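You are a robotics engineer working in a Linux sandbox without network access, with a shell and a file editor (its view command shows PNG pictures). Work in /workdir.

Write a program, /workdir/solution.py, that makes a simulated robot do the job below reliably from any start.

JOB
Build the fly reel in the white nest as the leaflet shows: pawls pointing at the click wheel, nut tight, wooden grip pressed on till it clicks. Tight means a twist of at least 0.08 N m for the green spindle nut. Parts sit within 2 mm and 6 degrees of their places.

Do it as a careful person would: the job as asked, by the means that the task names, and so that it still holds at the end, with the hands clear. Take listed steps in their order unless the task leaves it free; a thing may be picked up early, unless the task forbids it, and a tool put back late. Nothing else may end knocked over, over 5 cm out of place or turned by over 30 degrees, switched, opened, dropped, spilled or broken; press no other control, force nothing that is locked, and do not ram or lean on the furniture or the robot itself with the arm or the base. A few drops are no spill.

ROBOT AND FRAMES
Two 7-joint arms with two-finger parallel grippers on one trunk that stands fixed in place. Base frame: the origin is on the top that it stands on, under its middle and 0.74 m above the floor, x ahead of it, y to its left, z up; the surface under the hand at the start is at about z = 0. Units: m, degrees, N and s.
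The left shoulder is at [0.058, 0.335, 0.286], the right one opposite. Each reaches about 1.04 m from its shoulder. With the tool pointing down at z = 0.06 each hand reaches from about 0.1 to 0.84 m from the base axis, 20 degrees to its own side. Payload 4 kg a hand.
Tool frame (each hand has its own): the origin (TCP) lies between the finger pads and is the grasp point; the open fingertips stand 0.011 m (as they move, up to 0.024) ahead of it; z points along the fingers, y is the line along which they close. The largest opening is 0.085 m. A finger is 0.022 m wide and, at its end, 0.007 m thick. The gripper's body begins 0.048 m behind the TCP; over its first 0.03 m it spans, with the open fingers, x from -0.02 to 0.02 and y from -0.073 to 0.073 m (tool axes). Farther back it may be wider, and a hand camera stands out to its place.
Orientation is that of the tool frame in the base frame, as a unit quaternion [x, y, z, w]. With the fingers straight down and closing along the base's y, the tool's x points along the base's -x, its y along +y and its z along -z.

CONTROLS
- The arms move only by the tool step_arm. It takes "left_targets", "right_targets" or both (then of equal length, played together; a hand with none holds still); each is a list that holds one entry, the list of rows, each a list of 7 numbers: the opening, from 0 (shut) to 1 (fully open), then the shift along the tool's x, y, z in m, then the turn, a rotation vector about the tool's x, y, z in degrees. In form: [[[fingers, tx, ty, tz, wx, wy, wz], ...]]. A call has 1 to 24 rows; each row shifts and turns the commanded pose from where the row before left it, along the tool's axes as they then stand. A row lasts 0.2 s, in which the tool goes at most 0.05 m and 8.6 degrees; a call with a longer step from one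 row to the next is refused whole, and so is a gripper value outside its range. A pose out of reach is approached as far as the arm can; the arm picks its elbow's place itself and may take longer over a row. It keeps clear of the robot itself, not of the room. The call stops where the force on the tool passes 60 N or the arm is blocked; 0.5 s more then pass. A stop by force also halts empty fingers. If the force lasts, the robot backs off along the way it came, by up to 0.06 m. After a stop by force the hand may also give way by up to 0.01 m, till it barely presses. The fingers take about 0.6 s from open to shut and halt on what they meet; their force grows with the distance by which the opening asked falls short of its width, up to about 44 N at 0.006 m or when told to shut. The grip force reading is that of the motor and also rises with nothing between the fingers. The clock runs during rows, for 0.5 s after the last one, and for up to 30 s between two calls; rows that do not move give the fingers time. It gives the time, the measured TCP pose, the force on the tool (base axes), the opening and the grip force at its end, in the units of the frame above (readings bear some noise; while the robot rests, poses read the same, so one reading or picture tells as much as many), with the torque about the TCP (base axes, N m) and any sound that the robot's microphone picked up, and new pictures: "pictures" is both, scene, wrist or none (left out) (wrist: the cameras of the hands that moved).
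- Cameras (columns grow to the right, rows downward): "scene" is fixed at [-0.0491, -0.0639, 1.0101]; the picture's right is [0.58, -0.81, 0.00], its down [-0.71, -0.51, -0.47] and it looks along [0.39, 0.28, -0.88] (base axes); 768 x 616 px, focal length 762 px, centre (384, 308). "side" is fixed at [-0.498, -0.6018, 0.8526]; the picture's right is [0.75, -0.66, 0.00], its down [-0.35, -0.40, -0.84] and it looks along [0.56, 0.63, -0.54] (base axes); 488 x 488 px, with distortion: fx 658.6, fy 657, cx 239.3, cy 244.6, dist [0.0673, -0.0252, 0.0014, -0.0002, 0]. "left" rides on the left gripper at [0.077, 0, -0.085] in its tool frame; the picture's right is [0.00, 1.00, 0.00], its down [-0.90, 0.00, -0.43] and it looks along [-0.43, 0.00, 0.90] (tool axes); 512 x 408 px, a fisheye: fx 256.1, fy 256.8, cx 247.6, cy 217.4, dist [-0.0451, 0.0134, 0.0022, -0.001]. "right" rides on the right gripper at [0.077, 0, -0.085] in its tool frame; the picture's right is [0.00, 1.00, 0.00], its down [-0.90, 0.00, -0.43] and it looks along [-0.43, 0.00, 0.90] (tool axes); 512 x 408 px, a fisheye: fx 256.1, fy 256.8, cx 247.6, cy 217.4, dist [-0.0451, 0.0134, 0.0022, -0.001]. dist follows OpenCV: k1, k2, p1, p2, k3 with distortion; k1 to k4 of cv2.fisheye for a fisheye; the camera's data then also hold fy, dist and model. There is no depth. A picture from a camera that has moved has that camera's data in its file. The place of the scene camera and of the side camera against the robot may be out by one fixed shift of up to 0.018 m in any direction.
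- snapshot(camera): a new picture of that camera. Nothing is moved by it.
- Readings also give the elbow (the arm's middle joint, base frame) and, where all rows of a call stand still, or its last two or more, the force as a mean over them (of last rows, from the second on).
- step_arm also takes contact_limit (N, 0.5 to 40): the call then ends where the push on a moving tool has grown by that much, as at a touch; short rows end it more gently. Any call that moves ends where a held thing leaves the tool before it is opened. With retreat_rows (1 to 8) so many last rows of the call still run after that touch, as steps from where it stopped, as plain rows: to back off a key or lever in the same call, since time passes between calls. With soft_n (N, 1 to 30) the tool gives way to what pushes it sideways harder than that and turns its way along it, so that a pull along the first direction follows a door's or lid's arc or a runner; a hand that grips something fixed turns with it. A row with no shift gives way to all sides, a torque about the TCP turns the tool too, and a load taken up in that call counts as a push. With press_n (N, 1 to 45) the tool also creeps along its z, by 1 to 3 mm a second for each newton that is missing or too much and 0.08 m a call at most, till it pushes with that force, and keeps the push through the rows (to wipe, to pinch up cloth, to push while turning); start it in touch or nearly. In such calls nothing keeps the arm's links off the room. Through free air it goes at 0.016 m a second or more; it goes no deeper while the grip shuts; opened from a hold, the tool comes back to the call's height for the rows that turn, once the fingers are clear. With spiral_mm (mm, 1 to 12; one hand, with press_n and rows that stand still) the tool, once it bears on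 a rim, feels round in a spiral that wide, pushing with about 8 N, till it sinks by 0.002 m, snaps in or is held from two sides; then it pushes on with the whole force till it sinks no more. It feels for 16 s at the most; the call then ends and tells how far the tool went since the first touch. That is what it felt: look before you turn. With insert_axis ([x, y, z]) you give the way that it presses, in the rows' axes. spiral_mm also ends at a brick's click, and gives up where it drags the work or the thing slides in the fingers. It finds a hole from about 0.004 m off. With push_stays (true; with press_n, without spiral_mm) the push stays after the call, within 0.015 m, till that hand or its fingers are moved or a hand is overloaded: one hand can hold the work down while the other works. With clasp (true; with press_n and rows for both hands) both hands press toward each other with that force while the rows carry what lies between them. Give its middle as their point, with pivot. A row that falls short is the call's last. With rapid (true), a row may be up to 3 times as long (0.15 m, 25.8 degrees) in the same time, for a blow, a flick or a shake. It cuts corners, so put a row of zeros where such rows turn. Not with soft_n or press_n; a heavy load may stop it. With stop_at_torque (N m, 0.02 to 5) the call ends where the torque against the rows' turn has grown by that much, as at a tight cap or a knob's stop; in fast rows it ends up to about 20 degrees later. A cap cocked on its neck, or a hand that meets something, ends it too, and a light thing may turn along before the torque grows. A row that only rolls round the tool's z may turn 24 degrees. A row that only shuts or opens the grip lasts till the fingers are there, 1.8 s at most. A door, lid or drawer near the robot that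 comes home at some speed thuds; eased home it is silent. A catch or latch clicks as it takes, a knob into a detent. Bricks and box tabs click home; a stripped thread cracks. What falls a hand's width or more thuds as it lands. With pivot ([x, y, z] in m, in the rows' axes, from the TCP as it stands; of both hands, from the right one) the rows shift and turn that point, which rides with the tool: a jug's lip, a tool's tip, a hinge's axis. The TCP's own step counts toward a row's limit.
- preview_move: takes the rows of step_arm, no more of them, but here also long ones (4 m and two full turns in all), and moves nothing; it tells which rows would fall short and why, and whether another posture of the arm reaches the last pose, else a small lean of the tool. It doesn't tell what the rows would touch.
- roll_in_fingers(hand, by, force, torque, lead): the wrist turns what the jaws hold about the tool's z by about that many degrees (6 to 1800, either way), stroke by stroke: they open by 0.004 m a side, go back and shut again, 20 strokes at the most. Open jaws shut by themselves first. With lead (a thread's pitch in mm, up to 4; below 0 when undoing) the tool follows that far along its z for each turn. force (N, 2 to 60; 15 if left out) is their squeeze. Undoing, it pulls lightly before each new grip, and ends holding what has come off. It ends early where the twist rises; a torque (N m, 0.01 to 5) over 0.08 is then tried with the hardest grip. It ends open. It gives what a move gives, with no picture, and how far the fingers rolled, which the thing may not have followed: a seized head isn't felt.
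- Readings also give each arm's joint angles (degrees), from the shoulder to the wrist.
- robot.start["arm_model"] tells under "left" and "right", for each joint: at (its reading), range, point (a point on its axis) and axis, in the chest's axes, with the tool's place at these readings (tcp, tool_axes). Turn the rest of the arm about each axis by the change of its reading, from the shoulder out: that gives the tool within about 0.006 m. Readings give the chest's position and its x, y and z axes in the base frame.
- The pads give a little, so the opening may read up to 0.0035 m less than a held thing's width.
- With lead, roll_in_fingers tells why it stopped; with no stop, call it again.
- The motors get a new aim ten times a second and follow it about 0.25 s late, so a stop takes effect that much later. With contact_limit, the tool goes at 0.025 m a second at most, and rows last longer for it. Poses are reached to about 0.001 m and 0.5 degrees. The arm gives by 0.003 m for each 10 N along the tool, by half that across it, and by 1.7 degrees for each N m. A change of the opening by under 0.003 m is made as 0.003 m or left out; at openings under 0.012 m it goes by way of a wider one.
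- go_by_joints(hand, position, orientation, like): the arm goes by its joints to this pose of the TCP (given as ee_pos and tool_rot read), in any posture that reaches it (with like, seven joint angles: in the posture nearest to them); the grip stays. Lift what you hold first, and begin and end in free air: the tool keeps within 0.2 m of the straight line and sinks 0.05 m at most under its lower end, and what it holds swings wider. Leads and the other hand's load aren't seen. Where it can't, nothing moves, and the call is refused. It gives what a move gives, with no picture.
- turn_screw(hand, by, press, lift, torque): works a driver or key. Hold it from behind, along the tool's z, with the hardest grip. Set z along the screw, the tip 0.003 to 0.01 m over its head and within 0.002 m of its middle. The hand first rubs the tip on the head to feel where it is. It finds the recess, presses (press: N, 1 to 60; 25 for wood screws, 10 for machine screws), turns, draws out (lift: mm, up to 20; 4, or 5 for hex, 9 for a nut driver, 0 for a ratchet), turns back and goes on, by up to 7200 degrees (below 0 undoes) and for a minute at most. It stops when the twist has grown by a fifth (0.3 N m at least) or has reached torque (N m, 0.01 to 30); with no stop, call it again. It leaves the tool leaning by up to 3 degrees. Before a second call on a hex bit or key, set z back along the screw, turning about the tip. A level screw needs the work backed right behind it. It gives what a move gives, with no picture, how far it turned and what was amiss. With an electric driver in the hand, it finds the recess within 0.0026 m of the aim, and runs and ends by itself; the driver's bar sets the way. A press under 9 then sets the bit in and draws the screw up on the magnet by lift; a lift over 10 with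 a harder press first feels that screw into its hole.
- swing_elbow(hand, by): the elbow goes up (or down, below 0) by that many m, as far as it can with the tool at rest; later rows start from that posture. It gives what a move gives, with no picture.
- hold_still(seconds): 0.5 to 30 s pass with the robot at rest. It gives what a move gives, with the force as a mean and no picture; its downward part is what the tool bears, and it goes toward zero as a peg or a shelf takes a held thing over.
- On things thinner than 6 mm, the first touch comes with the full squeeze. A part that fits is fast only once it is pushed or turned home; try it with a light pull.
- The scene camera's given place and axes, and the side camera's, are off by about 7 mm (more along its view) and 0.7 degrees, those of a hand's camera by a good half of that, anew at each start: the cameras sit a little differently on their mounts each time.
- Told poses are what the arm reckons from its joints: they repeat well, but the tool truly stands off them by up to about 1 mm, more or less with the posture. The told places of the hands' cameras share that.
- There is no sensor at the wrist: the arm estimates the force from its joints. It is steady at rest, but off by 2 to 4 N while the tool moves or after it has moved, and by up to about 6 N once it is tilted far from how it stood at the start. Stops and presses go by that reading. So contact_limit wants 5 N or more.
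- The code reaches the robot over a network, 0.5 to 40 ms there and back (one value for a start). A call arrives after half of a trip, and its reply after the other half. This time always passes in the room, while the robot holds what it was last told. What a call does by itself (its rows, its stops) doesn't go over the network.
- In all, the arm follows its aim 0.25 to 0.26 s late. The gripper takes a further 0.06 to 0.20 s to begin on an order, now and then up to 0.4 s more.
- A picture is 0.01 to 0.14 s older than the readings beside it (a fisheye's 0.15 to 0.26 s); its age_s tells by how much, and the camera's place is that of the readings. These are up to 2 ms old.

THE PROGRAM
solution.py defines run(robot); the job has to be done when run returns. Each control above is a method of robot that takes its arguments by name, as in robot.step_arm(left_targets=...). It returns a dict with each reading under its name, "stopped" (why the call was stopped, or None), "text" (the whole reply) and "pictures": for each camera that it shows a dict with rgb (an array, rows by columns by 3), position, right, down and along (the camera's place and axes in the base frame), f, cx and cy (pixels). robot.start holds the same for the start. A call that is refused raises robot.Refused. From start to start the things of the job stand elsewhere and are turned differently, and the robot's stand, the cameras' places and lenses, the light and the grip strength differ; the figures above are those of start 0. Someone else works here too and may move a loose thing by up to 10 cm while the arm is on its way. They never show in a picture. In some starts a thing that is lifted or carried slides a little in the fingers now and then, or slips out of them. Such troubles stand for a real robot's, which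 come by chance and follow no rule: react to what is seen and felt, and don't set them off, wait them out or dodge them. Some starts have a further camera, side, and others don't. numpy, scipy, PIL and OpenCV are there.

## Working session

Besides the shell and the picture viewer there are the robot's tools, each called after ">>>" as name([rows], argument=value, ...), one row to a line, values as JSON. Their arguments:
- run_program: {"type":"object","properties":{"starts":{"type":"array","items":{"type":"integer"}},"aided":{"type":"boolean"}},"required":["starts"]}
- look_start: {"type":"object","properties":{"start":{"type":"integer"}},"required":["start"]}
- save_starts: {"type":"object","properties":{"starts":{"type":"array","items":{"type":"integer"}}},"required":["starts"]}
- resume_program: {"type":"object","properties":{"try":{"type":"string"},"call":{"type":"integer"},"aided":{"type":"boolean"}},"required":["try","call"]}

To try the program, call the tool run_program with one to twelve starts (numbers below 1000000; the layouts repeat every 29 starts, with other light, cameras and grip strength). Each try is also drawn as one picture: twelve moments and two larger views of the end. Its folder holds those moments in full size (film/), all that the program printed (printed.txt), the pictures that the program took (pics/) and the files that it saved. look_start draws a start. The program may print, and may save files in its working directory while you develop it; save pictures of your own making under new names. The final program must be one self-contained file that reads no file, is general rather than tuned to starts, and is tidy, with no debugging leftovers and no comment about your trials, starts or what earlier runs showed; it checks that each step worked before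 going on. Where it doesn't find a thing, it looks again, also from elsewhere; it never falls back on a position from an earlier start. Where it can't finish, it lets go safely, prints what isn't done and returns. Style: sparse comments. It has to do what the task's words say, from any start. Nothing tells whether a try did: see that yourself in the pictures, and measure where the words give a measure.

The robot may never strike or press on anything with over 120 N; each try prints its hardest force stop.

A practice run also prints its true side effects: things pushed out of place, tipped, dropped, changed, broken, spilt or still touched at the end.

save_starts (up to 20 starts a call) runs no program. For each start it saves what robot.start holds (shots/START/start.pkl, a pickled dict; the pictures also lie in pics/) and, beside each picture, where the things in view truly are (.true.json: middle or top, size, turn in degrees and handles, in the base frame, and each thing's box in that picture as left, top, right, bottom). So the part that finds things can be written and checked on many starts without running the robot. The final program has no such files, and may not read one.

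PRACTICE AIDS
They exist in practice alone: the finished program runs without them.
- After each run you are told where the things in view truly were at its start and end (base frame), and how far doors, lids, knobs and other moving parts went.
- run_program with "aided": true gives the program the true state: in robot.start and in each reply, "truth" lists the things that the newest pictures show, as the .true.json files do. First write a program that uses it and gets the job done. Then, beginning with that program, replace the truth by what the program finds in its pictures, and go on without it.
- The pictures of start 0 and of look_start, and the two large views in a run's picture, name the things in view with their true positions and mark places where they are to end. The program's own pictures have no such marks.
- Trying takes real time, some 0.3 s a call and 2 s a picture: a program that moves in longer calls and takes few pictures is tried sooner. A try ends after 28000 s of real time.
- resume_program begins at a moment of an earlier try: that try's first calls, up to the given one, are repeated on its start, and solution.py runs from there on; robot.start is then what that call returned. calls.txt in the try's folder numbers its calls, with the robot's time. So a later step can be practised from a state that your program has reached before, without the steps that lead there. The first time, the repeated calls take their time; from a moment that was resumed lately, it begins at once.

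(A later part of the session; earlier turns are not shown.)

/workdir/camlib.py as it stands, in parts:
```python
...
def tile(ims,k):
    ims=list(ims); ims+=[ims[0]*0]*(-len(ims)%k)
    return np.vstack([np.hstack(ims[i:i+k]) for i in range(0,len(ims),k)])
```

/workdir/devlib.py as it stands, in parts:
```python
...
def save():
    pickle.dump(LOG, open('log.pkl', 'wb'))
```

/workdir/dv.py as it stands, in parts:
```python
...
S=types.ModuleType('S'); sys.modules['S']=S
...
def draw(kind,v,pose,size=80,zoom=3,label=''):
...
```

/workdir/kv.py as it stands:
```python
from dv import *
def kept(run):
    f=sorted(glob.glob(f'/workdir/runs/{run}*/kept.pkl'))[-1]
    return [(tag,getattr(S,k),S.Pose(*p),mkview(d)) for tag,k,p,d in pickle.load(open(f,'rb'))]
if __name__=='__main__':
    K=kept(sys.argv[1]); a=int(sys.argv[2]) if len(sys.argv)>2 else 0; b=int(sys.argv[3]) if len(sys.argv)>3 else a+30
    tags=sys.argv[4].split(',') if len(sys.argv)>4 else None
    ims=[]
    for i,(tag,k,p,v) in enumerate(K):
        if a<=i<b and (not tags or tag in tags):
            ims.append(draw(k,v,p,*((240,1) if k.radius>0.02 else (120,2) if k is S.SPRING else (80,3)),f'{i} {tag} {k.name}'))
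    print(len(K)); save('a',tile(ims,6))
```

```bash
cd /workdir; grep -vE "seen|down|plan|closed|carried" runs/038_start64/log.txt | cut -c1-170
```

```text
== state 0 bearing call 146
  base [-1.07  0.  ] 0.0 0.37
  lowered [-0.01  0.23 40.17] True [-0.9  0.  -0.2] 
  gripped push
    start (0.061, 'tilt', 0, array([0.2, 0.3]))
    push 7.7 tipz 52.5 [ 0.16 -0.41] 16.0 (0.061, 'tilt', 0, array([0. , 0.5]))
    push 11.6 tipz 50.7 [ 0.03 -0.23] 16.0 (0.059, 'tilt', 0, array([-0. ,  0.4]))
    push 17.9 tipz 50.6 [ 0.03 -0.23] 16.0 (0.059, 'tilt', 0, array([-0. ,  0.5]))
    push 19.4 tipz 47.7 [ 0.13 -0.22] 15.6 (0.059, 'tilt', 0, array([ 0. , -0.5]))
    start (0.059, 'tilt', 1, array([-0.4, -0.3]))
    push 0.3 tipz 57.8 [-0.04  0.07] 10.8 (0.059, 'tilt', 1, array([-0.6, -0.2]))
    push 6.2 tipz 56.4 [-0.11 -0.14] 10.8 (0.059, 'tilt', 1, array([-0.6, -0. ]))
    push 12.9 tipz 56.3 [-0.2  -0.16] 10.8 (0.059, 'tilt', 1, array([-0.6,  0.1]))
    push 18.2 tipz 56.2 [-0.19 -0.26] 10.8 (0.059, 'tilt', 1, array([-0.7,  0.2]))
    push 22.0 tipz 54.6 [0.05 0.09] 11.2 (0.057, 'tilt', 3, array([-0.9, -0.1]))
    push 26.2 tipz 52.3 [-0.21 -0.17] 11.6 (0.055, 'tilt', 2, array([-0.7,  0.2]))
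    push 25.8 tipz 48.4 [-0.23 -0.07] 11.6 (0.051, 'tilt', 1, array([-0.7,  0.1]))
    push 34.6 tipz 20.4 [ 0.24 -0.62] 11.6 (0.023, 'tilt', 1, array([-0.3,  0.8]))
  base [-0.99 -0.34] -0.42 0.39
  placed [-0.16  0.24] -0.0 0.62
== state 1 spacer call 196
  base [ 0.   -0.35] 0.0 0.32
  lowered [0.33 0.07 2.41] False [-1.8 -2.2  6.6] 
  base [1.13 0.34] 0.26 0.36
  placed [ 0.2 -0.2] 0.0 0.3
== state 2 bearing call 210
  base [ 0.66 -0.34] 0.0 0.33
  lowered [-0.01 -0.16 17.92] True [-0.2 -0.1  0.8] 
  gripped push
    start (0.06, 'tilt', 0, array([-0.6,  0.3]))
    push 7.8 tipz 51.4 [-0.01 -0.06] 15.6 (0.06, 'tilt', 0, array([-0.7,  0.2]))
    push 12.1 tipz 49.7 [ 0.09 -0.09] 15.6 (0.059, 'tilt', 0, array([-0.7,  0.2]))
    push 16.2 tipz 48.0 [ 0.22 -0.03] 15.6 (0.057, 'tilt', 0, array([-0.5,  1. ]))
    start (0.055, 'tilt', 1, array([-0.8, -0.4]))
    push 0.6 tipz 57.8 [ 0.18 -0.42] 10.8 (0.055, 'tilt', 1, array([-1. ,  0.5]))
    push -0.5 tipz 53.7 [ 0.18 -0.41] 10.8 (0.055, 'tilt', 1, array([-1. ,  0.5]))
    push 5.4 tipz 52.5 [-0.73 -0.29] 10.8 (0.055, 'tilt', 0, array([0.4, 1.3]))
    push 12.1 tipz 52.3 [-0.7 -0.2] 10.8 (0.055, 'tilt', 0, array([0.4, 1.1]))
    push 18.5 tipz 51.1 [-0.41 -0.29] 11.2 (0.054, 'tilt', 0, array([0.1, 1.1]))
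    push 18.6 tipz 48.2 [-0.19 -0.26] 11.2 (0.051, 'tilt', 0, array([-0.1,  1.1]))
    push 23.0 tipz 42.3 [-0.34 -0.08] 11.6 (0.045, 'tilt', 0, array([0.1, 1. ]))
    push 30.9 tipz 42.2 [-0.3   0.01] 11.6 (0.045, 'tilt', 0, array([0.1, 0.9]))
  base [ 0.99 -0.  ] -0.57 0.4
  placed [-0.07  0.28] -0.0 0.56
The fly reel is built.
```

```bash
cd /workdir; awk '/state 12/,/state 18/' runs/037_start58/log.txt | cut -c1-330; grep fix runs/037_start58/log.txt
```

```text
== state 12 bearing call 217
plan bearing right [135.  -0.] [140.  -0.] [ 0.  0. 26.] 0.1
  seen [-0.09 -0.18] 0.0 0.77
  seen [-0.11  0.11] 0.0 0.84
  down [0.35 0.61 0.3 ] False [1.9 0.7 1.1]
  closed 0.0156 0.61 [ 0.29 -0.23 -0.35] -0.2
  carried 0.0156 0.29 [ 3.72 -3.9  -0.  ] -0.0
The bearing once more: it slid in the fingers.
== state 13 bearing call 225
   preview 11 right hand would fall short: row 7, 8, 9, 10, 11 (row 7: joint 5, 7 at its end (1 is at the shoulder); short by 0.001 m and 30.0 degrees; another posture of the arm reaches the last pose)
   preview 11 right hand would fall short: row 7, 8, 9, 10, 11 (row 7: joint 5, 7 at its end (1 is at the shoulder); short by 0.002 m and 3.0 degrees; another posture of the arm reaches the last pose)
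   preview 11 right hand would fall short: row 7, 8, 9, 10, 11 (row 7: joint 5, 7 at its end (1 is at the shoulder); short by 0.001 m and 30.0 degrees; another posture of the arm reaches the last pose)
   preview 13 right hand would fall short: row 8, 9, 10, 11, 12, 13 (row 8: joint 5, 7 at its end (1 is at the shoulder); short by 0.001 m and 27.0 degrees; another posture of the arm reaches the last pose)
   preview 13 right hand would fall short: row 8, 9, 10, 11, 12, 13 (row 8: joint 5, 7 at its end (1 is at the shoulder); short by 0.001 m and 27.0 degrees; another posture of the arm reaches the last pose)
   preview 11 right hand would fall short: row 8, 9, 10, 11 (row 8: joint 5, 7 at its end (1 is at the shoulder); short by 0.001 m and 14.0 degrees; another posture of the arm reaches the last pose)
   SHORT [199.05 143.37  46.35] [135.   0.] [294.5 259.1 117.9] [61.  0.] [ 0.2  1.9 -0.4] [70.7, 53.6, 5.8, 56.6, 175.2, -70.0, 175.4] {'right hand out of reach, approached as far as the arm can': 'row 15 (row 15: joint 5, 7 at its end (1 is at the shoulder); short by 0.001 m and 8.0 degrees)'}
   SHORT [385.59  49.62 350.  ] [ 5. -0.] [293.4 256.9 348.7] [66. -0.] [ 0.4  0.3 -0.2] [75.3, 56.1, 68.5, 13.7, 118.8, -117.5, -175.3] {'right hand out of reach, approached as far as the arm can': 'row 6 (row 6: joint 6, 7 at its end (1 is at the shoulder); short by 0.002 m and 8.0 degrees)'}
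The right arm keeps its posture.
   unwound [75.3, 56.1, 68.5, 13.7, 118.8, -117.5, -175.3]
   SHORT [199.05 143.37  46.35] [135.   0.] [293.4 257.3 348.8] [63.  0.] [-0.6  1.5  1.1] [68.8, 56.1, 6.9, 7.6, 173.7, -116.3, 175.4] {'right hand out of reach, approached as far as the arm can': 'row 23 (row 23: joint 5, 6, 7 at its end (1 is at the shoulder); short by 0.0 m and 7.0 degrees)'}
The bearing once more: the hand did not get there.
== state 14 bearing call 240
   preview 13 right hand would fall short: row 10, 11 (row 10: joint 6, 7 at its end (1 is at the shoulder); short by 0.002 m and 19.0 degrees; another posture of the arm reaches the last pose)
  carried 0.0156 0.87 [-0.06 -0.1  -0.  ] 0.0
  lowered [-0.35  0.36  2.85] True [0.4 1.1 0.3] 
  seen [0.   0.14] 0.0 0.96
   preview 12 right hand would fall short: row 10, 11, 12 (row 10: joint 5, 7 at its end (1 is at the shoulder); short by 0.001 m and 41.0 degrees; another posture of the arm reaches the last pose)
   preview 12 right hand would fall short: row 10, 11, 12 (row 10: joint 5, 7 at its end (1 is at the shoulder); short by 0.001 m and 27.0 degrees; another posture of the arm reaches the last pose)
   preview 12 right hand would fall short: row 9, 10, 11, 12 (row 9: joint 5, 7 at its end (1 is at the shoulder); short by 0.001 m and 10.0 degrees; another posture of the arm reaches the last pose)
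   preview 12 right hand would fall short: row 10, 11, 12 (row 10: joint 5, 7 at its end (1 is at the shoulder); short by 0.001 m and 14.0 degrees; another posture of the arm reaches the last pose)
   preview 12 right hand would fall short: row 11, 12 (row 11: joint 5, 7 at its end (1 is at the shoulder); short by 0.001 m and 37.0 degrees; another posture of the arm reaches the last pose)
plan bearing right [-30.  -0.] [-25.  -0.] [ 0.  0. 26.] 0.2
  seen [-0.1   0.36] 0.0 0.94
  seen [ 0.18 -0.19] 0.0 0.86
  down [-0.26  0.58 -0.1 ] False [-0.1  0.3  0. ]
  closed 0.016 0.64 [0.61 0.32 0.3 ] -0.0
   SHORT [294.55 258.69 104.31] [-25.   0.] [319.8 140.7 105.2] [15.  0.] [ 0.6  0.7 -0.1] [96.4, 85.2, 109.4, 85.0, 93.2, -109.8, -175.4] {'right hand out of reach, approached as far as the arm can': 'row 22 (row 22: joint 7 at its end (1 is at the shoulder); short by 0.0 m and 7.0 degrees)'}
   SHORT [385.59  49.62 350.  ] [ 5. -0.] [319.5 138.6 166.1] [15.  0.] [-0.1  0.5  0.8] [94.4, 82.3, 116.7, 81.1, 94.1, -117.5, -175.7] {'right hand out of reach, approached as far as the arm can': 'row 2 (row 2: joint 6, 7 at its end (1 is at the shoulder); short by 0.021 m and 0.0 degrees)'}
   SHORT [294.55 258.69 104.31] [-25.   0.] [320.  137.2 166.1] [15.  0.] [-0.2 -0.1  0.6] [94.3, 82.3, 116.7, 81.4, 94.2, -117.5, -175.5] {'right hand out of reach, approached as far as the arm can': 'row 1 (row 1: joint 6, 7 at its end (1 is at the shoulder); short by 0.001 m and 8.0 degrees)'}
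The bearing once more: the hand did not get there.
== state 15 bearing call 267
   preview 2 right hand would fall short: row 1, 2 (row 1: joint 6, 7 at its end (1 is at the shoulder); short by 0.06 m and 14.0 degrees; another posture of the arm reaches the last pose)
  carried 0.016 0.21 [-0.06  0.06  0.  ] 0.0
  lowered [-0.51  0.85  2.79] True [-0.4  0.5  0.7] 
  seen [-0.2   1.11] 0.0 0.69
   preview 4 right hand would fall short: row 2, 3, 4 (row 2: joint 7 at its end (1 is at the shoulder); short by 0.0 m and 15.0 degrees; another posture of the arm reaches the last pose)
   preview 4 right hand would fall short: row 2, 3, 4 (row 2: joint 7 at its end (1 is at the shoulder); short by 0.0 m and 22.0 degrees; another posture of the arm reaches the last pose)
   preview 4 right hand would fall short: row 2, 3, 4 (row 2: joint 7 at its end (1 is at the shoulder); short by 0.0 m and 7.0 degrees; another posture of the arm reaches the last pose)
   preview 3 right hand would fall short: row 2, 3 (row 2: joint 7 at its end (1 is at the shoulder); short by 0.0 m and 15.0 degrees; another posture of the arm reaches the last pose)
plan bearing right [135.  -0.] [140.  -0.] [ 0.  0. 26.] 0.2
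  seen [-0.84 -0.09] 0.0 0.81
  seen [ 0.   -0.11] 0.0 0.77
  down [ 0.06  0.08 -0.5 ] False [0.3 1.2 1.6]
  closed 0.0156 0.58 [ 0.22 -0.08  0.42] -0.2
  carried 0.0156 0.23 [ 3.76 -3.94 -0.  ] 0.0
The bearing once more: it slid in the fingers.
== state 16 bearing call 287
  carried 0.0156 0.49 [ 0.   -0.06  0.  ] 0.0
  lowered [-0.24 -0.01  3.02] True [0.2 0.4 1.7] 
  seen [-0.37  0.3 ] 0.0 0.86
plan bearing right [135.  -0.] [140.  -0.] [ 0.  0. 26.] 0.0
  seen [ 0.09 -0.09] 0.0 0.82
  seen [0.06 0.26] 0.0 0.8
  down [ 0.04 -0.27 -0.2 ] False [-1.8  1.1  1.1]
  closed 0.0156 0.62 [0.01 0.12 0.1 ] -0.1
  carried 0.0156 0.25 [ 3.88 -4.1   0.  ] 0.0
The bearing once more: it slid in the fingers.
== state 17 bearing call 302
  carried 0.0156 0.52 [ 0.06 -0.    0.  ] 0.0
  lowered [-0.06 -0.02  2.8 ] True [-0.5 -1.  -0.3] 
  seen [-0.37  0.2 ] 0.0 0.77
plan bearing right [135.  -0.] [140.  -0.] [ 0.  0. 26.] 0.0
  seen [ 0.   -0.36] 0.0 0.81
  seen [0.17 0.26] 0.0 0.78
  down [ 0.13 -0.41 -0.6 ] False [-0.5  0.3  2. ]
  closed 0.0156 0.61 [-0.1   0.15 -0.33] 0.1
  carried 0.0156 0.25 [ 4.01 -4.34  0.  ] -0.0
The bearing once more: it slid in the fingers.
== state 18 bearing call 317
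right fix [0.82 0.76 0.43] [-0.56  0.18 -0.6 ] nest [0.3  0.26 0.  ] 5.969138243376847 0.1374255962066968 5
left fix [-0.64 -0.25  4.25] [-0.43  0.08  0.67] nest [0.3  0.26 0.  ] 5.44596622984804 0.41650506785890684 5
```

```bash
cd /workdir; grep -n -E "unwound|SHORT" runs/03[67]_start*/log.txt | cut -c1-260 | grep -v "start58.*SHORT" | head -40; awk '/state 12/{exit} /state|plan|preview/{print}' runs/037_start58/log.txt | cut -c1-150; python3 kv.py 037_start58 0 300 hover,closed >/dev/null; python3 - <<'EOF'
from kv import *
K=kept('037_start58')
ims=[draw(k,v,p,80,3,f'{i} {tag}') for i,(tag,k,p,v) in enumerate(K) if k is S.BEARING and tag in('hover','closed')][:12]
K=kept('037_start65')
ims+=[draw(k,v,p,80,3,f'65 {i} {tag}') for i,(tag,k,p,v) in enumerate(K) if k is S.BEARING and tag in('hover','closed')][:12]
save('a',tile(ims,6))
EOF
```

```text
runs/036_start42/log.txt:3:   unwound [-59.3, 27.1, 19.5, 63.9, -8.6, 90.1, -38.2]
runs/036_start42/log.txt:50:   unwound [-59.6, 27.5, 18.9, 63.4, -8.5, 90.6, -38.7]
runs/036_start43/log.txt:89:   unwound [-59.3, 27.0, 20.2, 64.3, -9.2, 90.0, -37.5]
runs/036_start44/log.txt:3:   unwound [-58.3, 27.2, 21.0, 64.0, -9.6, 90.4, -37.8]
runs/036_start55/log.txt:3:   unwound [-59.0, 27.3, 20.2, 64.0, -9.1, 90.1, -37.7]
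runs/037_start58/log.txt:3:   unwound [-58.7, 27.4, 20.1, 63.6, -9.1, 90.7, -38.4]
runs/037_start58/log.txt:162:   unwound [75.3, 56.1, 68.5, 13.7, 118.8, -117.5, -175.3]
runs/037_start59/log.txt:3:   unwound [-58.9, 27.2, 19.4, 64.0, -8.4, 90.2, -38.7]
runs/037_start59/log.txt:161:   unwound [-58.4, 27.2, 20.9, 64.1, -9.5, 90.1, -37.6]
runs/037_start59/log.txt:174:   unwound [-58.3, 27.2, 21.0, 64.0, -9.5, 90.2, -37.9]
runs/037_start60/log.txt:3:   unwound [-58.4, 27.1, 20.6, 64.1, -9.1, 90.1, -38.4]
runs/037_start60/log.txt:69:   unwound [-58.8, 27.2, 20.0, 64.1, -9.0, 90.0, -38.2]
runs/037_start61/log.txt:3:   unwound [-59.1, 27.2, 19.1, 63.9, -8.5, 90.1, -38.7]
runs/037_start61/log.txt:38:   SHORT [ 235.21 -803.45  350.  ] [245.  -0.] [303.1 322.3 212.7] [-87.   0.] [ 1.5 -0.1 -0.1] [69.4, 70.8, -2.4, 1.1, 2.3, 108.1, -156.4] {'right hand out of reach, approached as far as the arm can': 'row 3 (row 3: joint 4 at its 
runs/037_start61/log.txt:39:   SHORT [380.69 -47.82 350.  ] [-5. -0.] [316.6 422.  349.1] [-5.  0.] [-1.1  0.6 -0.4] [-66.4, -5.9, -40.8, 102.7, -3.8, 81.7, 31.3] {'left hand out of reach, approached as far as the arm can': 'row 2 (row 2: the arm would meet th
runs/037_start61/log.txt:40:   unwound [58.4, 25.4, 15.4, 66.3, -6.7, 88.9, -39.3]
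runs/037_start61/log.txt:68:   SHORT [230.31 805.05 350.  ] [115.  -0.] [357.1 136.3 350.1] [115.  -0.] [-0.3  0.4 -0.2] [73.3, 6.7, 46.3, 93.2, -4.8, 82.4, -141.6] {'left hand out of reach, approached as far as the arm can': 'row 21 (row 21: the arm would mee
runs/037_start61/log.txt:69:   unwound [-59.3, 27.3, 20.4, 63.8, -9.4, 90.4, -37.4]
runs/037_start61/log.txt:70:   SHORT [385.59  49.42 350.  ] [ 5. -0.] [302.4 321.1 221.2] [-87.   0.] [ 1.7  0.4 -1.6] [69.6, 69.7, -2.2, 2.1, 2.5, 107.9, -156.4] {'right hand out of reach, approached as far as the arm can': 'row 1 (row 1: joint 4 at its end (
runs/037_start61/log.txt:156:   SHORT [230.55 221.2   48.06] [30.  0.] [229.8 221.3  48.4] [30. -0.] [ 1.1  1.3 -0.1] [68.2, 51.8, -8.8, 76.0, 8.8, 53.0, -49.1] {'stopped': 'stopped in row 6 (right hand): the held thing left the tool; the commanded pose is now
runs/037_start61/log.txt:160:   unwound [-58.5, 27.2, 20.1, 63.8, -8.8, 90.3, -38.5]
runs/037_start62/log.txt:3:   unwound [-59.0, 27.3, 20.8, 63.9, -9.5, 90.4, -37.2]
runs/037_start62/log.txt:37:   unwound [-59.2, 26.9, 20.2, 64.3, -8.9, 90.0, -37.7]
runs/037_start63/log.txt:3:   unwound [-58.3, 27.2, 20.8, 64.1, -9.2, 90.2, -38.2]
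runs/037_start63/log.txt:64:   SHORT [281.98  76.74  60.01] [20. -0.] [167.6 162.2 105.3] [197.   0.] [-0.2  0.3  0.1] [42.6, 60.0, -70.3, 90.1, 58.8, 72.7, 74.7] {'stopped': 'stopped in row 5 (right hand): the held thing left the tool; the commanded pose is n
runs/037_start63/log.txt:69:   unwound [-59.2, 27.1, 20.1, 64.2, -8.8, 90.2, -38.0]
runs/037_start64/log.txt:3:   unwound [-58.3, 27.1, 21.0, 64.1, -9.3, 90.0, -38.0]
runs/037_start64/log.txt:20:   unwound [-59.7, 26.6, 19.6, 64.8, -8.7, 89.8, -37.7]
runs/037_start64/log.txt:120:   SHORT [340.4   73.74  85.6 ] [11. -0.] [340.2  73.9  86.1] [11. -0.] [ 1.1 -1.3  3.7] [41.9, 41.2, -21.5, 94.3, 19.4, 48.2, -60.3] {'stopped': 'stopped in row 4 (right hand): the held thing left the tool; the commanded pose is n
runs/037_start64/log.txt:146:   SHORT [340.1   72.96  81.8 ] [11. -0.] [339.   73.   81.5] [11. -0.] [ 0.7 -1.5 -0.4] [42.5, 41.3, -20.3, 94.8, 18.4, 47.2, -59.6] {'stopped': 'stopped in row 5 (right hand): the held thing left the tool; the commanded pose is n
runs/037_start65/log.txt:3:   unwound [-58.3, 26.9, 20.2, 64.5, -8.8, 89.8, -38.4]
runs/037_start65/log.txt:57:   unwound [-58.2, 27.2, 21.5, 64.1, -9.3, 90.2, -37.7]
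runs/037_start65/log.txt:212:   unwound [-58.9, 27.0, 20.2, 64.4, -8.9, 89.8, -37.9]
== state 0 frame call 7
plan frame left [96. -0.] [110.  -0.] [ 0.   0.  57.2] 1.4
== state 1 click wheel call 59
plan click wheel left [90. -0.] [110.  -0.] [ 0.    0.   25.68] 1.1
== state 2 pawl call 72
plan pawl left [-48.  -0.] [-85.  -0.] [ 0.   0.  28.2] 4.6
== state 3 pawl call 85
plan pawl right [55. -0.] [81. -0.] [ 0.   0.  28.2] 5.7
== state 4 spring call 102
plan spring right [138.  -0.] [202.  -0.] [ 0.   0.  28.7] 6.6
== state 5 spring call 115
plan spring right [37. -0.] [21. -0.] [ 0.   0.  28.7] 3.9
== state 6 spring call 120
plan spring right [39. 30.] [15. 30.] [ 4.    1.07 27.76] 2.1
== state 7 spring call 132
plan spring right [15. -0.] [21. -0.] [ 0.   0.  28.7] 3.6
== state 8 bearing call 145
   preview 6 right hand would fall short: row 5, 6 (row 5: the arm would meet the other arm; short by 0.03 m and 0.0 degrees; no clear posture reaches
   preview 6 right hand would fall short: row 5, 6 (row 5: the arm would meet the other arm; short by 0.03 m and 0.0 degrees; no clear posture reaches
   preview 6 right hand would fall short: row 5, 6 (row 5: the arm would meet the other arm; short by 0.03 m and 0.0 degrees; no clear posture reaches
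plan bearing right [-15.  15.] [-15.  15.] [ 1.86 -0.5  27.52] 2.1
== state 9 bearing call 160
plan bearing right [ 0. -0.] [-9. -0.] [ 0.  0. 26.] 1.8
== state 10 spacer call 191
plan spacer right [-45.  -0.] [-40.  -0.] [ 0.   0.  27.2] 0.4
== state 11 bearing call 204
plan bearing right [ 75. -30.] [ 75. -30.] [-1.07 -4.   27.76] 2.2
```

View /workdir/v/a.png

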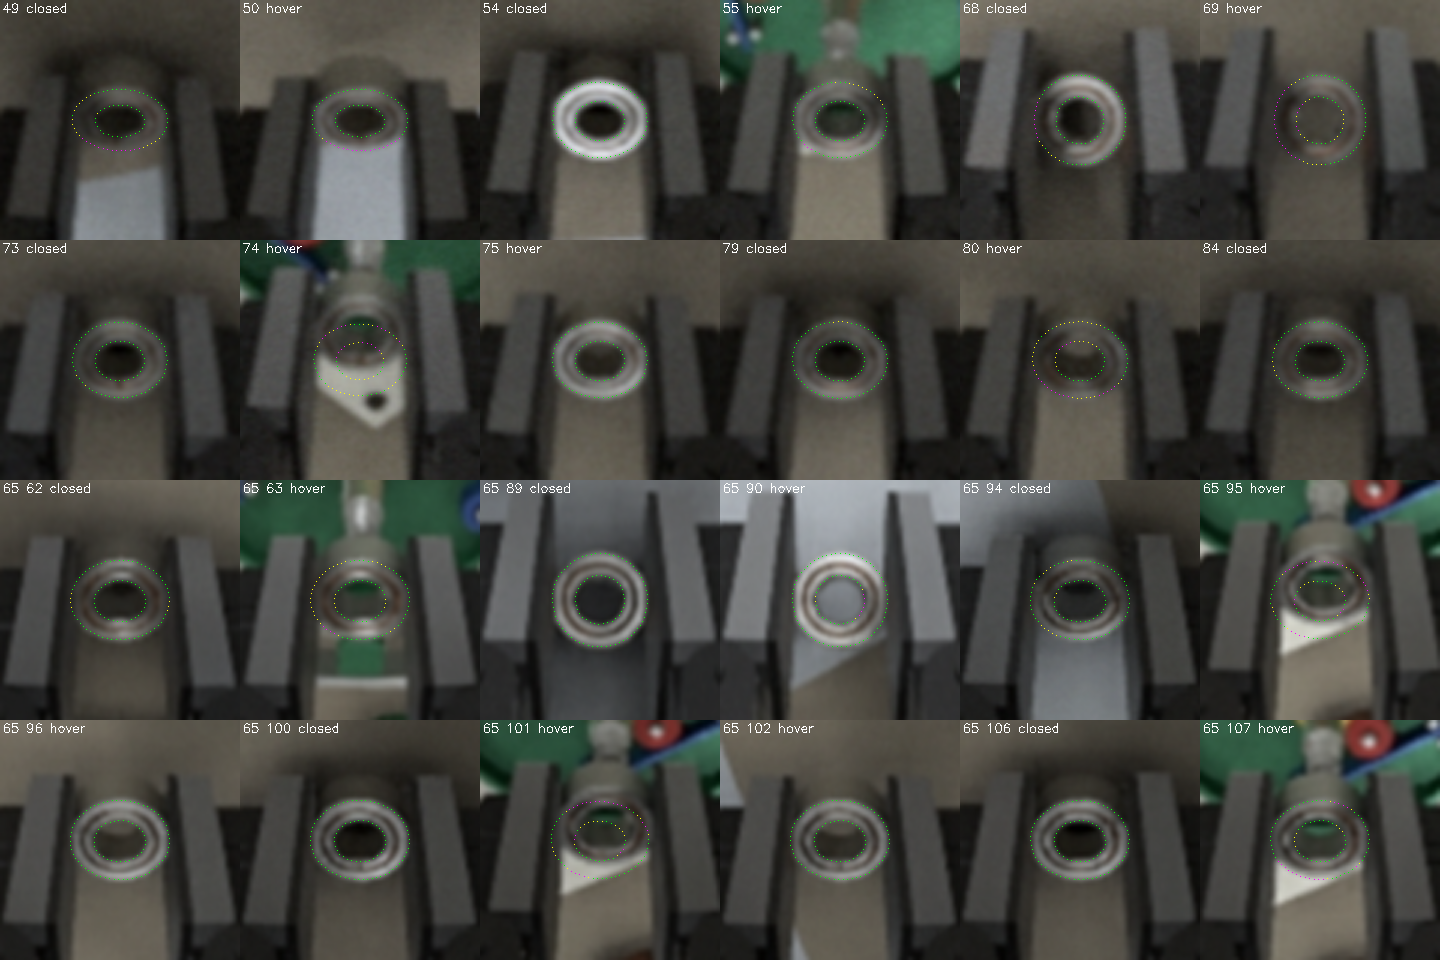

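```bash
cd /workdir && ls && wc -l src/*.py && cat mk.sh && cat src/a_core.py
```

```text
cal1.py
camlib.py
devlib.py
dv.py
exp.py
feas.py
geo1.py
kv.py
mk.sh
nests.json
nests.py
pics
runs
shots
solution.py
spool_views.pkl
src
src_v1
src_v2
src_v3
start0
t.py
tl.py
v
z.py
  404 src/a_core.py
  248 src/b_parts.py
  265 src/c_cell.py
  485 src/d_job.py
   38 src/dev_exp.py
   73 src/dev_keep.py
   15 src/dev_survey.py
 1528 total
#!/bin/sh
# mk.sh | mk.sh final | mk.sh resume RUN STATE
cd /workdir
if [ "$1" = final ]; then cat src/a_core.py src/b_parts.py src/c_cell.py src/d_job.py | grep -v '# dev$' > solution.py
else cat src/a_core.py src/b_parts.py src/c_cell.py src/dev_keep.py src/d_job.py > solution.py; fi
if [ "$1" = resume ]; then python3 - "$2" "$3" <<'PY'
import sys,glob,pickle,base64,zlib
f=sorted(glob.glob(f'runs/{sys.argv[1]}*/states.pkl'))[-1]
label,n,b=pickle.load(open(f,'rb'))[int(sys.argv[2])]
open('solution.py','a').write(f'\nRESUME=({n},{base64.b64encode(zlib.compress(b))!r})\n')
print('resume',f.split('/')[1],'call',n,label)
PY
fi
python3 -c "import solution" && wc -l solution.py
"""Builds the fly reel in the white nest, in the leaflet's order."""
import itertools
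import math
from dataclasses import dataclass, field

import cv2
import numpy as np
from scipy.optimize import least_squares
from scipy.spatial import cKDTree
from scipy.spatial.transform import Rotation

MM = 0.001
UP = np.array([0.0, 0.0, 1.0])

# Nest axes: x towards the frame's foot, y to the left. Sizes in m.
SCREWS = np.array([[60, 58, 6.4], [60, -58, 6.4], [-60, -58, 6.4], [-60, 58, 6.4]]) * MM
PEGS = np.array([[51.6, 10.6], [51.6, -10.6], [-16.6, 52.8], [-16.6, -52.8], [-57, 0]]) * MM
PLATE_TOP = 6 * MM
SEAT = np.array([-2.4 * MM, 0, PLATE_TOP])
TRAVEL_Z = 0.105
STIFFNESS = 2000.0  # of the arm along the tool, in N/m
SAG = 0.11 * MM  # how far the hand gives outwards for each N that it pushes down


class Trouble(Exception):
    """A step that cannot be finished."""


    """A part is not where or as it should be; the step starts over."""


def wrap(deg):
    return (deg + 180.0) % 360.0 - 180.0


def heading(v):
    return math.degrees(math.atan2(v[1], v[0]))


def toward(deg):
    return np.array([math.cos(math.radians(deg)), math.sin(math.radians(deg)), 0.0])


def rot_z(deg):
    c, s, _ = toward(deg)
    return np.array([[c, -s, 0], [s, c, 0], [0, 0, 1.0]])


def rot_y(deg):
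    c, s, _ = toward(deg)
    return np.array([[c, 0, s], [0, 1.0, 0], [-s, 0, c]])


def flat(v):
    return float(np.hypot(v[0], v[1]))


def at_height(p, z):
    return np.array([p[0], p[1], z])


@dataclass
class Pose:
    p: np.ndarray
    R: np.ndarray

    def __matmul__(self, other):
        if isinstance(other, Pose):
            return Pose(self.p + self.R @ other.p, self.R @ other.R)
        return np.asarray(other, float) @ self.R.T + self.p

    def inv(self):
        return Pose(-self.R.T @ self.p, self.R.T)

    def shifted(self, d):
        return Pose(self.p + d, self.R)

    @property
    def yaw(self):
        return heading(self.R[:, 0])


def placed(p, yaw=0.0):
    return Pose(np.array(p, float), rot_z(yaw))


def raised(pose, by):
    return pose.shifted(UP * by)


def hand_pose(p, az, lean=0.0):
    """Fingers down, the camera on the side az; a lean above 0 lowers the camera."""
    return Pose(np.array(p, float), rot_z(az) @ rot_y(lean) @ np.diag([1.0, -1.0, -1.0]))


def hand_angles(pose):
    az = heading(pose.R[:, 1]) + 90.0
    return az, math.degrees(math.atan2(-pose.R[2, 0], -pose.R[2, 2]))


def nudged(pose, six):
    return pose @ Pose(np.asarray(six[:3]), Rotation.from_rotvec(six[3:]).as_matrix())


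def tip_reach(width):
    """How far the fingertips stand ahead of the TCP."""
    return float(np.interp(width, [0, 0.017, 0.03, 0.051, 0.085], [0.0242, 0.0242, 0.0235, 0.0209, 0.0113]))


class View:
    """A picture of a hand's fisheye camera."""

    def __init__(self, picture, fix, gains):
        axes = np.array([picture['right'], picture['down'], picture['along']], float).T
        self.told = Pose(np.array(picture['position'], float), Rotation.from_matrix(axes).as_matrix())
        self.pose = nudged(self.told, fix)
        self.rgb = picture['rgb'].astype(np.float32) * np.float32(gains)
        self.f = np.array([picture['f'], picture.get('fy', picture['f'])])
        self.c = np.array([picture['cx'], picture['cy']])
        self.k = np.r_[np.asarray(picture['dist'], float)[3::-1], 1.0]

    def project(self, points, pose=None):
        pose = pose or self.pose
        q = (np.asarray(points, float) - pose.p) @ pose.R
        r = np.hypot(q[..., 0], q[..., 1]) + 1e-12
        t = np.arctan2(r, q[..., 2])
        return q[..., :2] * (t * np.polyval(self.k, t * t) / r)[..., None] * self.f + self.c

    def sees(self, points, edge=6):
        uv = self.project(points)
        h, w = self.rgb.shape[:2]
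        inside = (uv[..., 0] > edge) & (uv[..., 0] < w - edge) & (uv[..., 1] > edge) & (uv[..., 1] < h - edge)
        return inside & (np.linalg.norm((uv - self.c) / self.f, axis=-1) < 0.97)

    def sample(self, points, image=None):
        uv = self.project(points).astype(np.float32)
        image = self.rgb if image is None else image
        grid = uv.reshape(-1, uv.shape[-2], 2)
        out = cv2.remap(image, grid[..., 0], grid[..., 1], cv2.INTER_LINEAR, borderMode=cv2.BORDER_REPLICATE)
        return out.reshape(uv.shape[:-1] + image.shape[2:])


def plan_grid(centre, half, step):
    g = np.arange(-round(half / step), round(half / step) + 1) * step
    x, y = np.meshgrid(g, g)
    return np.stack([x, y, np.zeros_like(x)], -1) + centre


def disc(radius):
    return cv2.getStructuringElement(cv2.MORPH_ELLIPSE, (2 * radius + 1, 2 * radius + 1))


class Arm:
    def __init__(self, robot, side):
        self.robot, self.side = robot, side
        self.sign = 1.0 if side == 'left' else -1.0
        self.shoulder = np.array(robot.start['chest position']) + robot.start['arm_model'][side]['point'][1]
        self.fix = np.zeros(6)
        self.gains = np.ones(3)
        self.mounts = []
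        self.opening = 0.085
        self.parked = False
        self.nest = None
        self.heard = ''
        self.read(robot.start)
        self.aim, self.steady = self.pose, 0

    def read(self, reply):
        self.reply = reply
        self.pose = Pose(np.array(reply[self.side + '_ee_pos']),
                         Rotation.from_quat(reply[self.side + '_tool_rot']).as_matrix())
        self.width = reply[self.side + '_grip_width']
        self.force = np.array(reply[self.side + '_wrist_force'])
        self.joints = reply[self.side + '_joint angles']
        self.heard += str(reply.get('heard') or '')

    def slack(self, pose):
        """How far the wrist is from the nearest and the farthest that the elbow allows."""
        stretch = np.linalg.norm(pose @ [0, 0, -0.31] - self.shoulder)
        return min(stretch - 0.243, 0.722 - stretch)

    def twist(self, pose):
        """The camera's side against the arm's direction; the wrist cannot go round through 180."""
        return wrap(hand_angles(pose)[0] - heading(pose.p - self.shoulder))

    def rows(self, poses, step=0.045, turn=8.0, start=None):
        rows, last = [], start or self.aim
        for goal in poses:
            (az0, lean0), (az1, lean1) = hand_angles(last), hand_angles(goal)
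            swing = wrap(az1 - az0)
            n = max(1, math.ceil(max(np.linalg.norm(goal.p - last.p) / step, math.hypot(swing, lean1 - lean0) / turn)))
            first = last
            for k in np.arange(1, n + 1) / n:
                pose = goal if k == 1 else hand_pose(first.p + k * (goal.p - first.p), az0 + k * swing,
                                                     lean0 + k * (lean1 - lean0))
                d = last.inv() @ pose
                rows.append([min(1.0, self.opening / 0.085), *d.p, *Rotation.from_matrix(d.R).as_rotvec(degrees=True)])
                last = pose
        return [[float(v) for v in row] for row in rows]

    def can_follow(self, poses):
        rows = self.rows(poses, step=0.15, turn=45.0)
        if len(rows) > 24:
            rows = self.rows(poses, step=0.5, turn=90.0)
        text = self.robot.preview_move(**{self.side + '_targets': [rows]})['text']
        if 'short' in text: print('   preview', len(rows), text[:260])  # dev
        return 'short' not in text

    def move(self, *poses, step=0.045, rest=0, look=False, loaded=False, **options):
        """Goes through the poses; tells whether the hand got there."""
        rows = self.rows(poses, step) + [[min(1.0, self.opening / 0.085)] + [0.0] * 6] * max(rest, 2 * look)
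        goal = poses[-1] if poses else self.aim
        self.parked = False
        for i in range(0, len(rows), 24):
            if look and i + 24 >= len(rows):
                options['pictures'] = 'wrist'
            self.read(self.robot.step_arm(**{self.side + '_targets': [rows[i:i + 24]]}, **options))
            short = self.reply['stopped'] or 'out of reach' in self.reply['text']
            if short:
                break
        miss = goal.inv() @ self.pose
        there = not short and np.linalg.norm(miss.p) < 0.007 and np.trace(miss.R) > 2.997
        if short and 'contact_limit' in options:
            self.aim, self.steady = Pose(at_height(goal.p, self.pose.p[2]), goal.R), min(self.steady, 2)
        elif not short and (loaded or 'contact_limit' in options):
            self.aim = goal
        elif there:
            # The commanded pose is only reckoned; the readings pull that reckoning into line.
            self.steady += 1
            share = max(1 / (self.steady + 1), 0.15) * (np.linalg.norm(self.force) < 4 or self.steady < 3)
            self.aim = nudged(goal, share * np.r_[miss.p, Rotation.from_matrix(miss.R).as_rotvec()])
        else:
            print('   SHORT', goal.p * 1000, np.round(hand_angles(goal)), self.pose.p * 1000, np.round(hand_angles(self.pose)), self.force, self.joints, extras(self.reply))  # dev
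            self.follow()
        return there

    def follow(self, reply=None):
        """Takes the measured pose as the commanded one, after a move that the robot led itself."""
        self.read(reply or self.reply)
        self.aim, self.steady = self.pose, 0

    def unwind(self, pose):
        """Goes by the joints to a pose in free air, with the elbow upright."""
        like = [-self.sign * heading(pose.p - self.shoulder), 20, 0, 85, 0, 75, -self.sign * self.twist(pose)]
        try:
            self.follow(self.robot.go_by_joints(hand=self.side, position=pose.p.tolist(), like=like,
                                                orientation=Rotation.from_matrix(pose.R).as_quat().tolist()))
        except self.robot.Refused:
            print(f'The {self.side} arm keeps its posture.')
        print('   unwound', self.joints)  # dev

    def feel_round(self):
        """Lets the held part search for its hole with a light push."""
        self.follow(self.robot.step_arm(**{self.side + '_targets': [[[0.0] * 7] * 3]}, press_n=8, spiral_mm=3))
        print('   spiral', extras(self.reply), self.force)  # dev
        for _ in range(3):
            if self.force[2] > 3:
                self.move(raised(self.aim, self.force[2] / STIFFNESS), rest=1)
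                self.follow()

    def view(self):
        picture = (self.reply.get('pictures') or {}).get(self.side)
        if picture is None or self.reply['stopped']:
            self.move(rest=1)
            picture = self.robot.snapshot(camera=self.side)['pictures'][self.side]
        view = View(picture, self.fix, self.gains)
        view.truth = self.reply.get('truth')  # dev
        mount = view.told.inv() @ self.pose
        self.mounts.append(np.r_[mount.p, Rotation.from_matrix(mount.R).as_rotvec()])
        view.hand = nudged(view.told, np.median(self.mounts, axis=0))
        return view

    def look(self, *poses, **options):
        self.move(*poses, look=True, **options)
        return self.view()

    def jaws(self, opening, look=False):
        self.opening = opening
        self.move(rest=6, look=look)

    def spread(self, gap):
        """Sets the fingertips for pushing. Asked a little wider, the jaws stay put and do not readjust as a load splays them."""
        self.jaws(gap)
        self.opening = self.width + 0.0014 if gap else 0.0

    def ease(self):
        """Takes back the part of the last push that the hand could not follow."""
        if self.pose.p[2] > self.aim.p[2] + MM:
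            self.move(Pose(at_height(self.aim.p, self.pose.p[2]), self.aim.R))

    def press(self, top, enough):
        """Pushes straight down with the fingertips, in steps, towards the height top; gives how far above it they stop."""
        start, idle, seat = self.aim, self.force[2], top + tip_reach(self.opening)
        inward = toward(heading(self.shoulder - start.p))
        push, gain = 0.0, math.inf
        while push < 50 and self.pose.p[2] > seat - 0.004 and not enough(self.pose.p[2] - seat, gain, push):
            before, step = self.pose.p[2], min(0.004, (54 - push) / STIFFNESS)
            lean = SAG * (push + 0.5 * step * STIFFNESS) * inward
            self.move(Pose(at_height(start.p + lean, self.aim.p[2] - step), start.R), rest=1, loaded=True)
            push, gain = self.force[2] - idle, before - self.pose.p[2]
            print('    push', round(push, 1), round((self.pose.p[2] - seat) * 1000, 1), (self.pose.p - start.p)[:2] * 1000, self.force[:2], round(self.width * 1000, 1), self.heard)  # dev
            if self.reply['stopped'] or self.aim.p[2] < seat - 0.04:
                break
        missing = self.pose.p[2] - seat
        self.move(Pose(at_height(start.p, self.pose.p[2] + MM), start.R), step=0.008, loaded=True)
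        return missing

    def turning(self, start, goal, fresh):
        """Poses that turn the hand on the spot to the goal's orientation, the way the wrist can go."""
        now = self.twist(start)
        if fresh:
            guess = -self.sign * self.joints[6] / 0.8
            now = guess + wrap(now - guess)
        (az0, lean0), (az1, lean1) = hand_angles(start), hand_angles(goal)
        drift = wrap(heading(goal.p - self.shoulder) - heading(start.p - self.shoulder))
        swing = self.twist(goal) + drift - now
        if abs(now + wrap(swing) - drift) < 190:
            swing = min(swing, wrap(swing), key=abs)
        n = max(1, math.ceil(abs(swing) / 90))
        return [hand_pose(start.p, az0 + swing * k / n, lean0 + (lean1 - lean0) * k / n) for k in range(1, n + 1)]


def screw_spots(view, points):
    """Where the picture shows the nest's dark screw heads near these points."""
    grey = view.rgb.mean(2)
    dark = (grey < 0.55 * cv2.morphologyEx(grey, cv2.MORPH_CLOSE, disc(11))).astype(np.uint8)
    _, labels, stats, centres = cv2.connectedComponentsWithStats(dark)
    rows, columns = np.indices(grey.shape)
    found = {}
    for j, point in enumerate(points):
        scale = view.f[0] / np.linalg.norm(point - view.pose.p)
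        if not view.sees(point, 12):
            continue
        off = np.linalg.norm(centres - view.project(point), axis=1)
        area = stats[:, 4] / (math.pi * (0.004 * scale) ** 2)
        off[(area < 0.3) | (area > 1.7)] = 1e9
        if off.min() > 0.02 * scale:
            continue
        core = (labels == off.argmin()).astype(np.uint8)
        patch = cv2.dilate(core, disc(2))
        around = grey[cv2.dilate(patch, disc(1)) > patch]
        if around.min() > 0.65 * np.median(around):
            light, low = 0.9 * np.median(around), 1.2 * np.percentile(grey[core > 0], 30)
            weight = np.clip((light - grey) / (light - low), 0, 1) * patch
            found[j] = np.array([(weight * columns).sum(), (weight * rows).sum()]) / weight.sum()
    return found


def find_nest(view):
    grid = plan_grid(at_height(view.pose.p, SCREWS[0, 2]), 0.42, 0.0015)
    grey = view.sample(grid).mean(2) * view.sees(grid)
    light = cv2.morphologyEx(grey, cv2.MORPH_CLOSE, disc(6))
    dark = (grey < 0.62 * light) & (light > 0.7 * np.percentile(grey, 95))
    _, _, stats, centres = cv2.connectedComponentsWithStats(dark.astype(np.uint8))
    spots = [grid[0, 0] + np.r_[c * 0.0015, 0] for c, s in zip(centres, stats) if 8 < s[4] < 70 and max(s[2:4]) < 14]
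    if len(spots) < 3:
        return None
    spots = np.array(spots)
    inner = plan_grid(UP * PLATE_TOP, 0.045, 0.005)
    best = (0, None)
    for a, b in itertools.permutations(spots, 2):
        if abs(flat(a - b) - 0.118) > 0.009:
            continue
        yaw = heading(a - b) - 90
        nest = placed(at_height((a + b) / 2 - 0.06 * toward(yaw), 0), yaw)
        hits = (np.linalg.norm((nest @ SCREWS)[:, None] - spots, axis=2).min(1) < 0.008).sum()
        face = view.sample(nest @ inner).mean(2)
        if hits < 3 or np.percentile(face, 20) < 0.8 * np.median(face):
            continue
        score = hits + np.median(face) / 100
        if score > best[0]:
            best = (score, nest)
    return best[1]


def peg_shade(views, nest):
    """How much darker the plate is where this pose of the nest has its pegs."""
    feet = np.c_[PEGS, np.full(len(PEGS), PLATE_TOP + 2 * MM)][:, None] + plan_grid(0, 0.002, 0.001).reshape(-1, 3)
    shade = []
    for view in views:
        grey = view.rgb.mean(2)
        ratio = grey / (cv2.morphologyEx(grey, cv2.MORPH_CLOSE, disc(14)) + 1)
        shade.append(1 - view.sample(nest @ feet, ratio).mean(1))
    return np.median(shade, axis=0).mean()


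def fit_mount(views, nest):
    """The camera's true seat on the hand and the nest's pose, from the screws in several pictures."""
    def misses(x, seen):
        screws = placed(at_height(x[6:8], 0), x[8]) @ SCREWS
        out = [v.project(screws[j], nudged(v.told, x[:6])) - uv for v, spots in seen for j, uv in spots.items()]
        return np.r_[np.ravel(out), x[:3] * 40, x[3:6] * 20]

    x = np.r_[np.zeros(6), nest.p[:2], nest.yaw]
    for _ in range(2):
        for view in views:
            view.pose = nudged(view.told, x[:6])
        seen = [(v, screw_spots(v, placed(at_height(x[6:8], 0), x[8]) @ SCREWS)) for v in views]
        if sum(len(spots) >= 3 for _, spots in seen) < 3:
            return None
        fit = least_squares(misses, x, args=(seen,), loss='soft_l1', f_scale=0.5, x_scale=[MM] * 8 + [0.1])
        x = fit.x
    return x[:6], placed(at_height(x[6:8], 0), x[8]), float(np.percentile(np.abs(fit.fun), 80))
```

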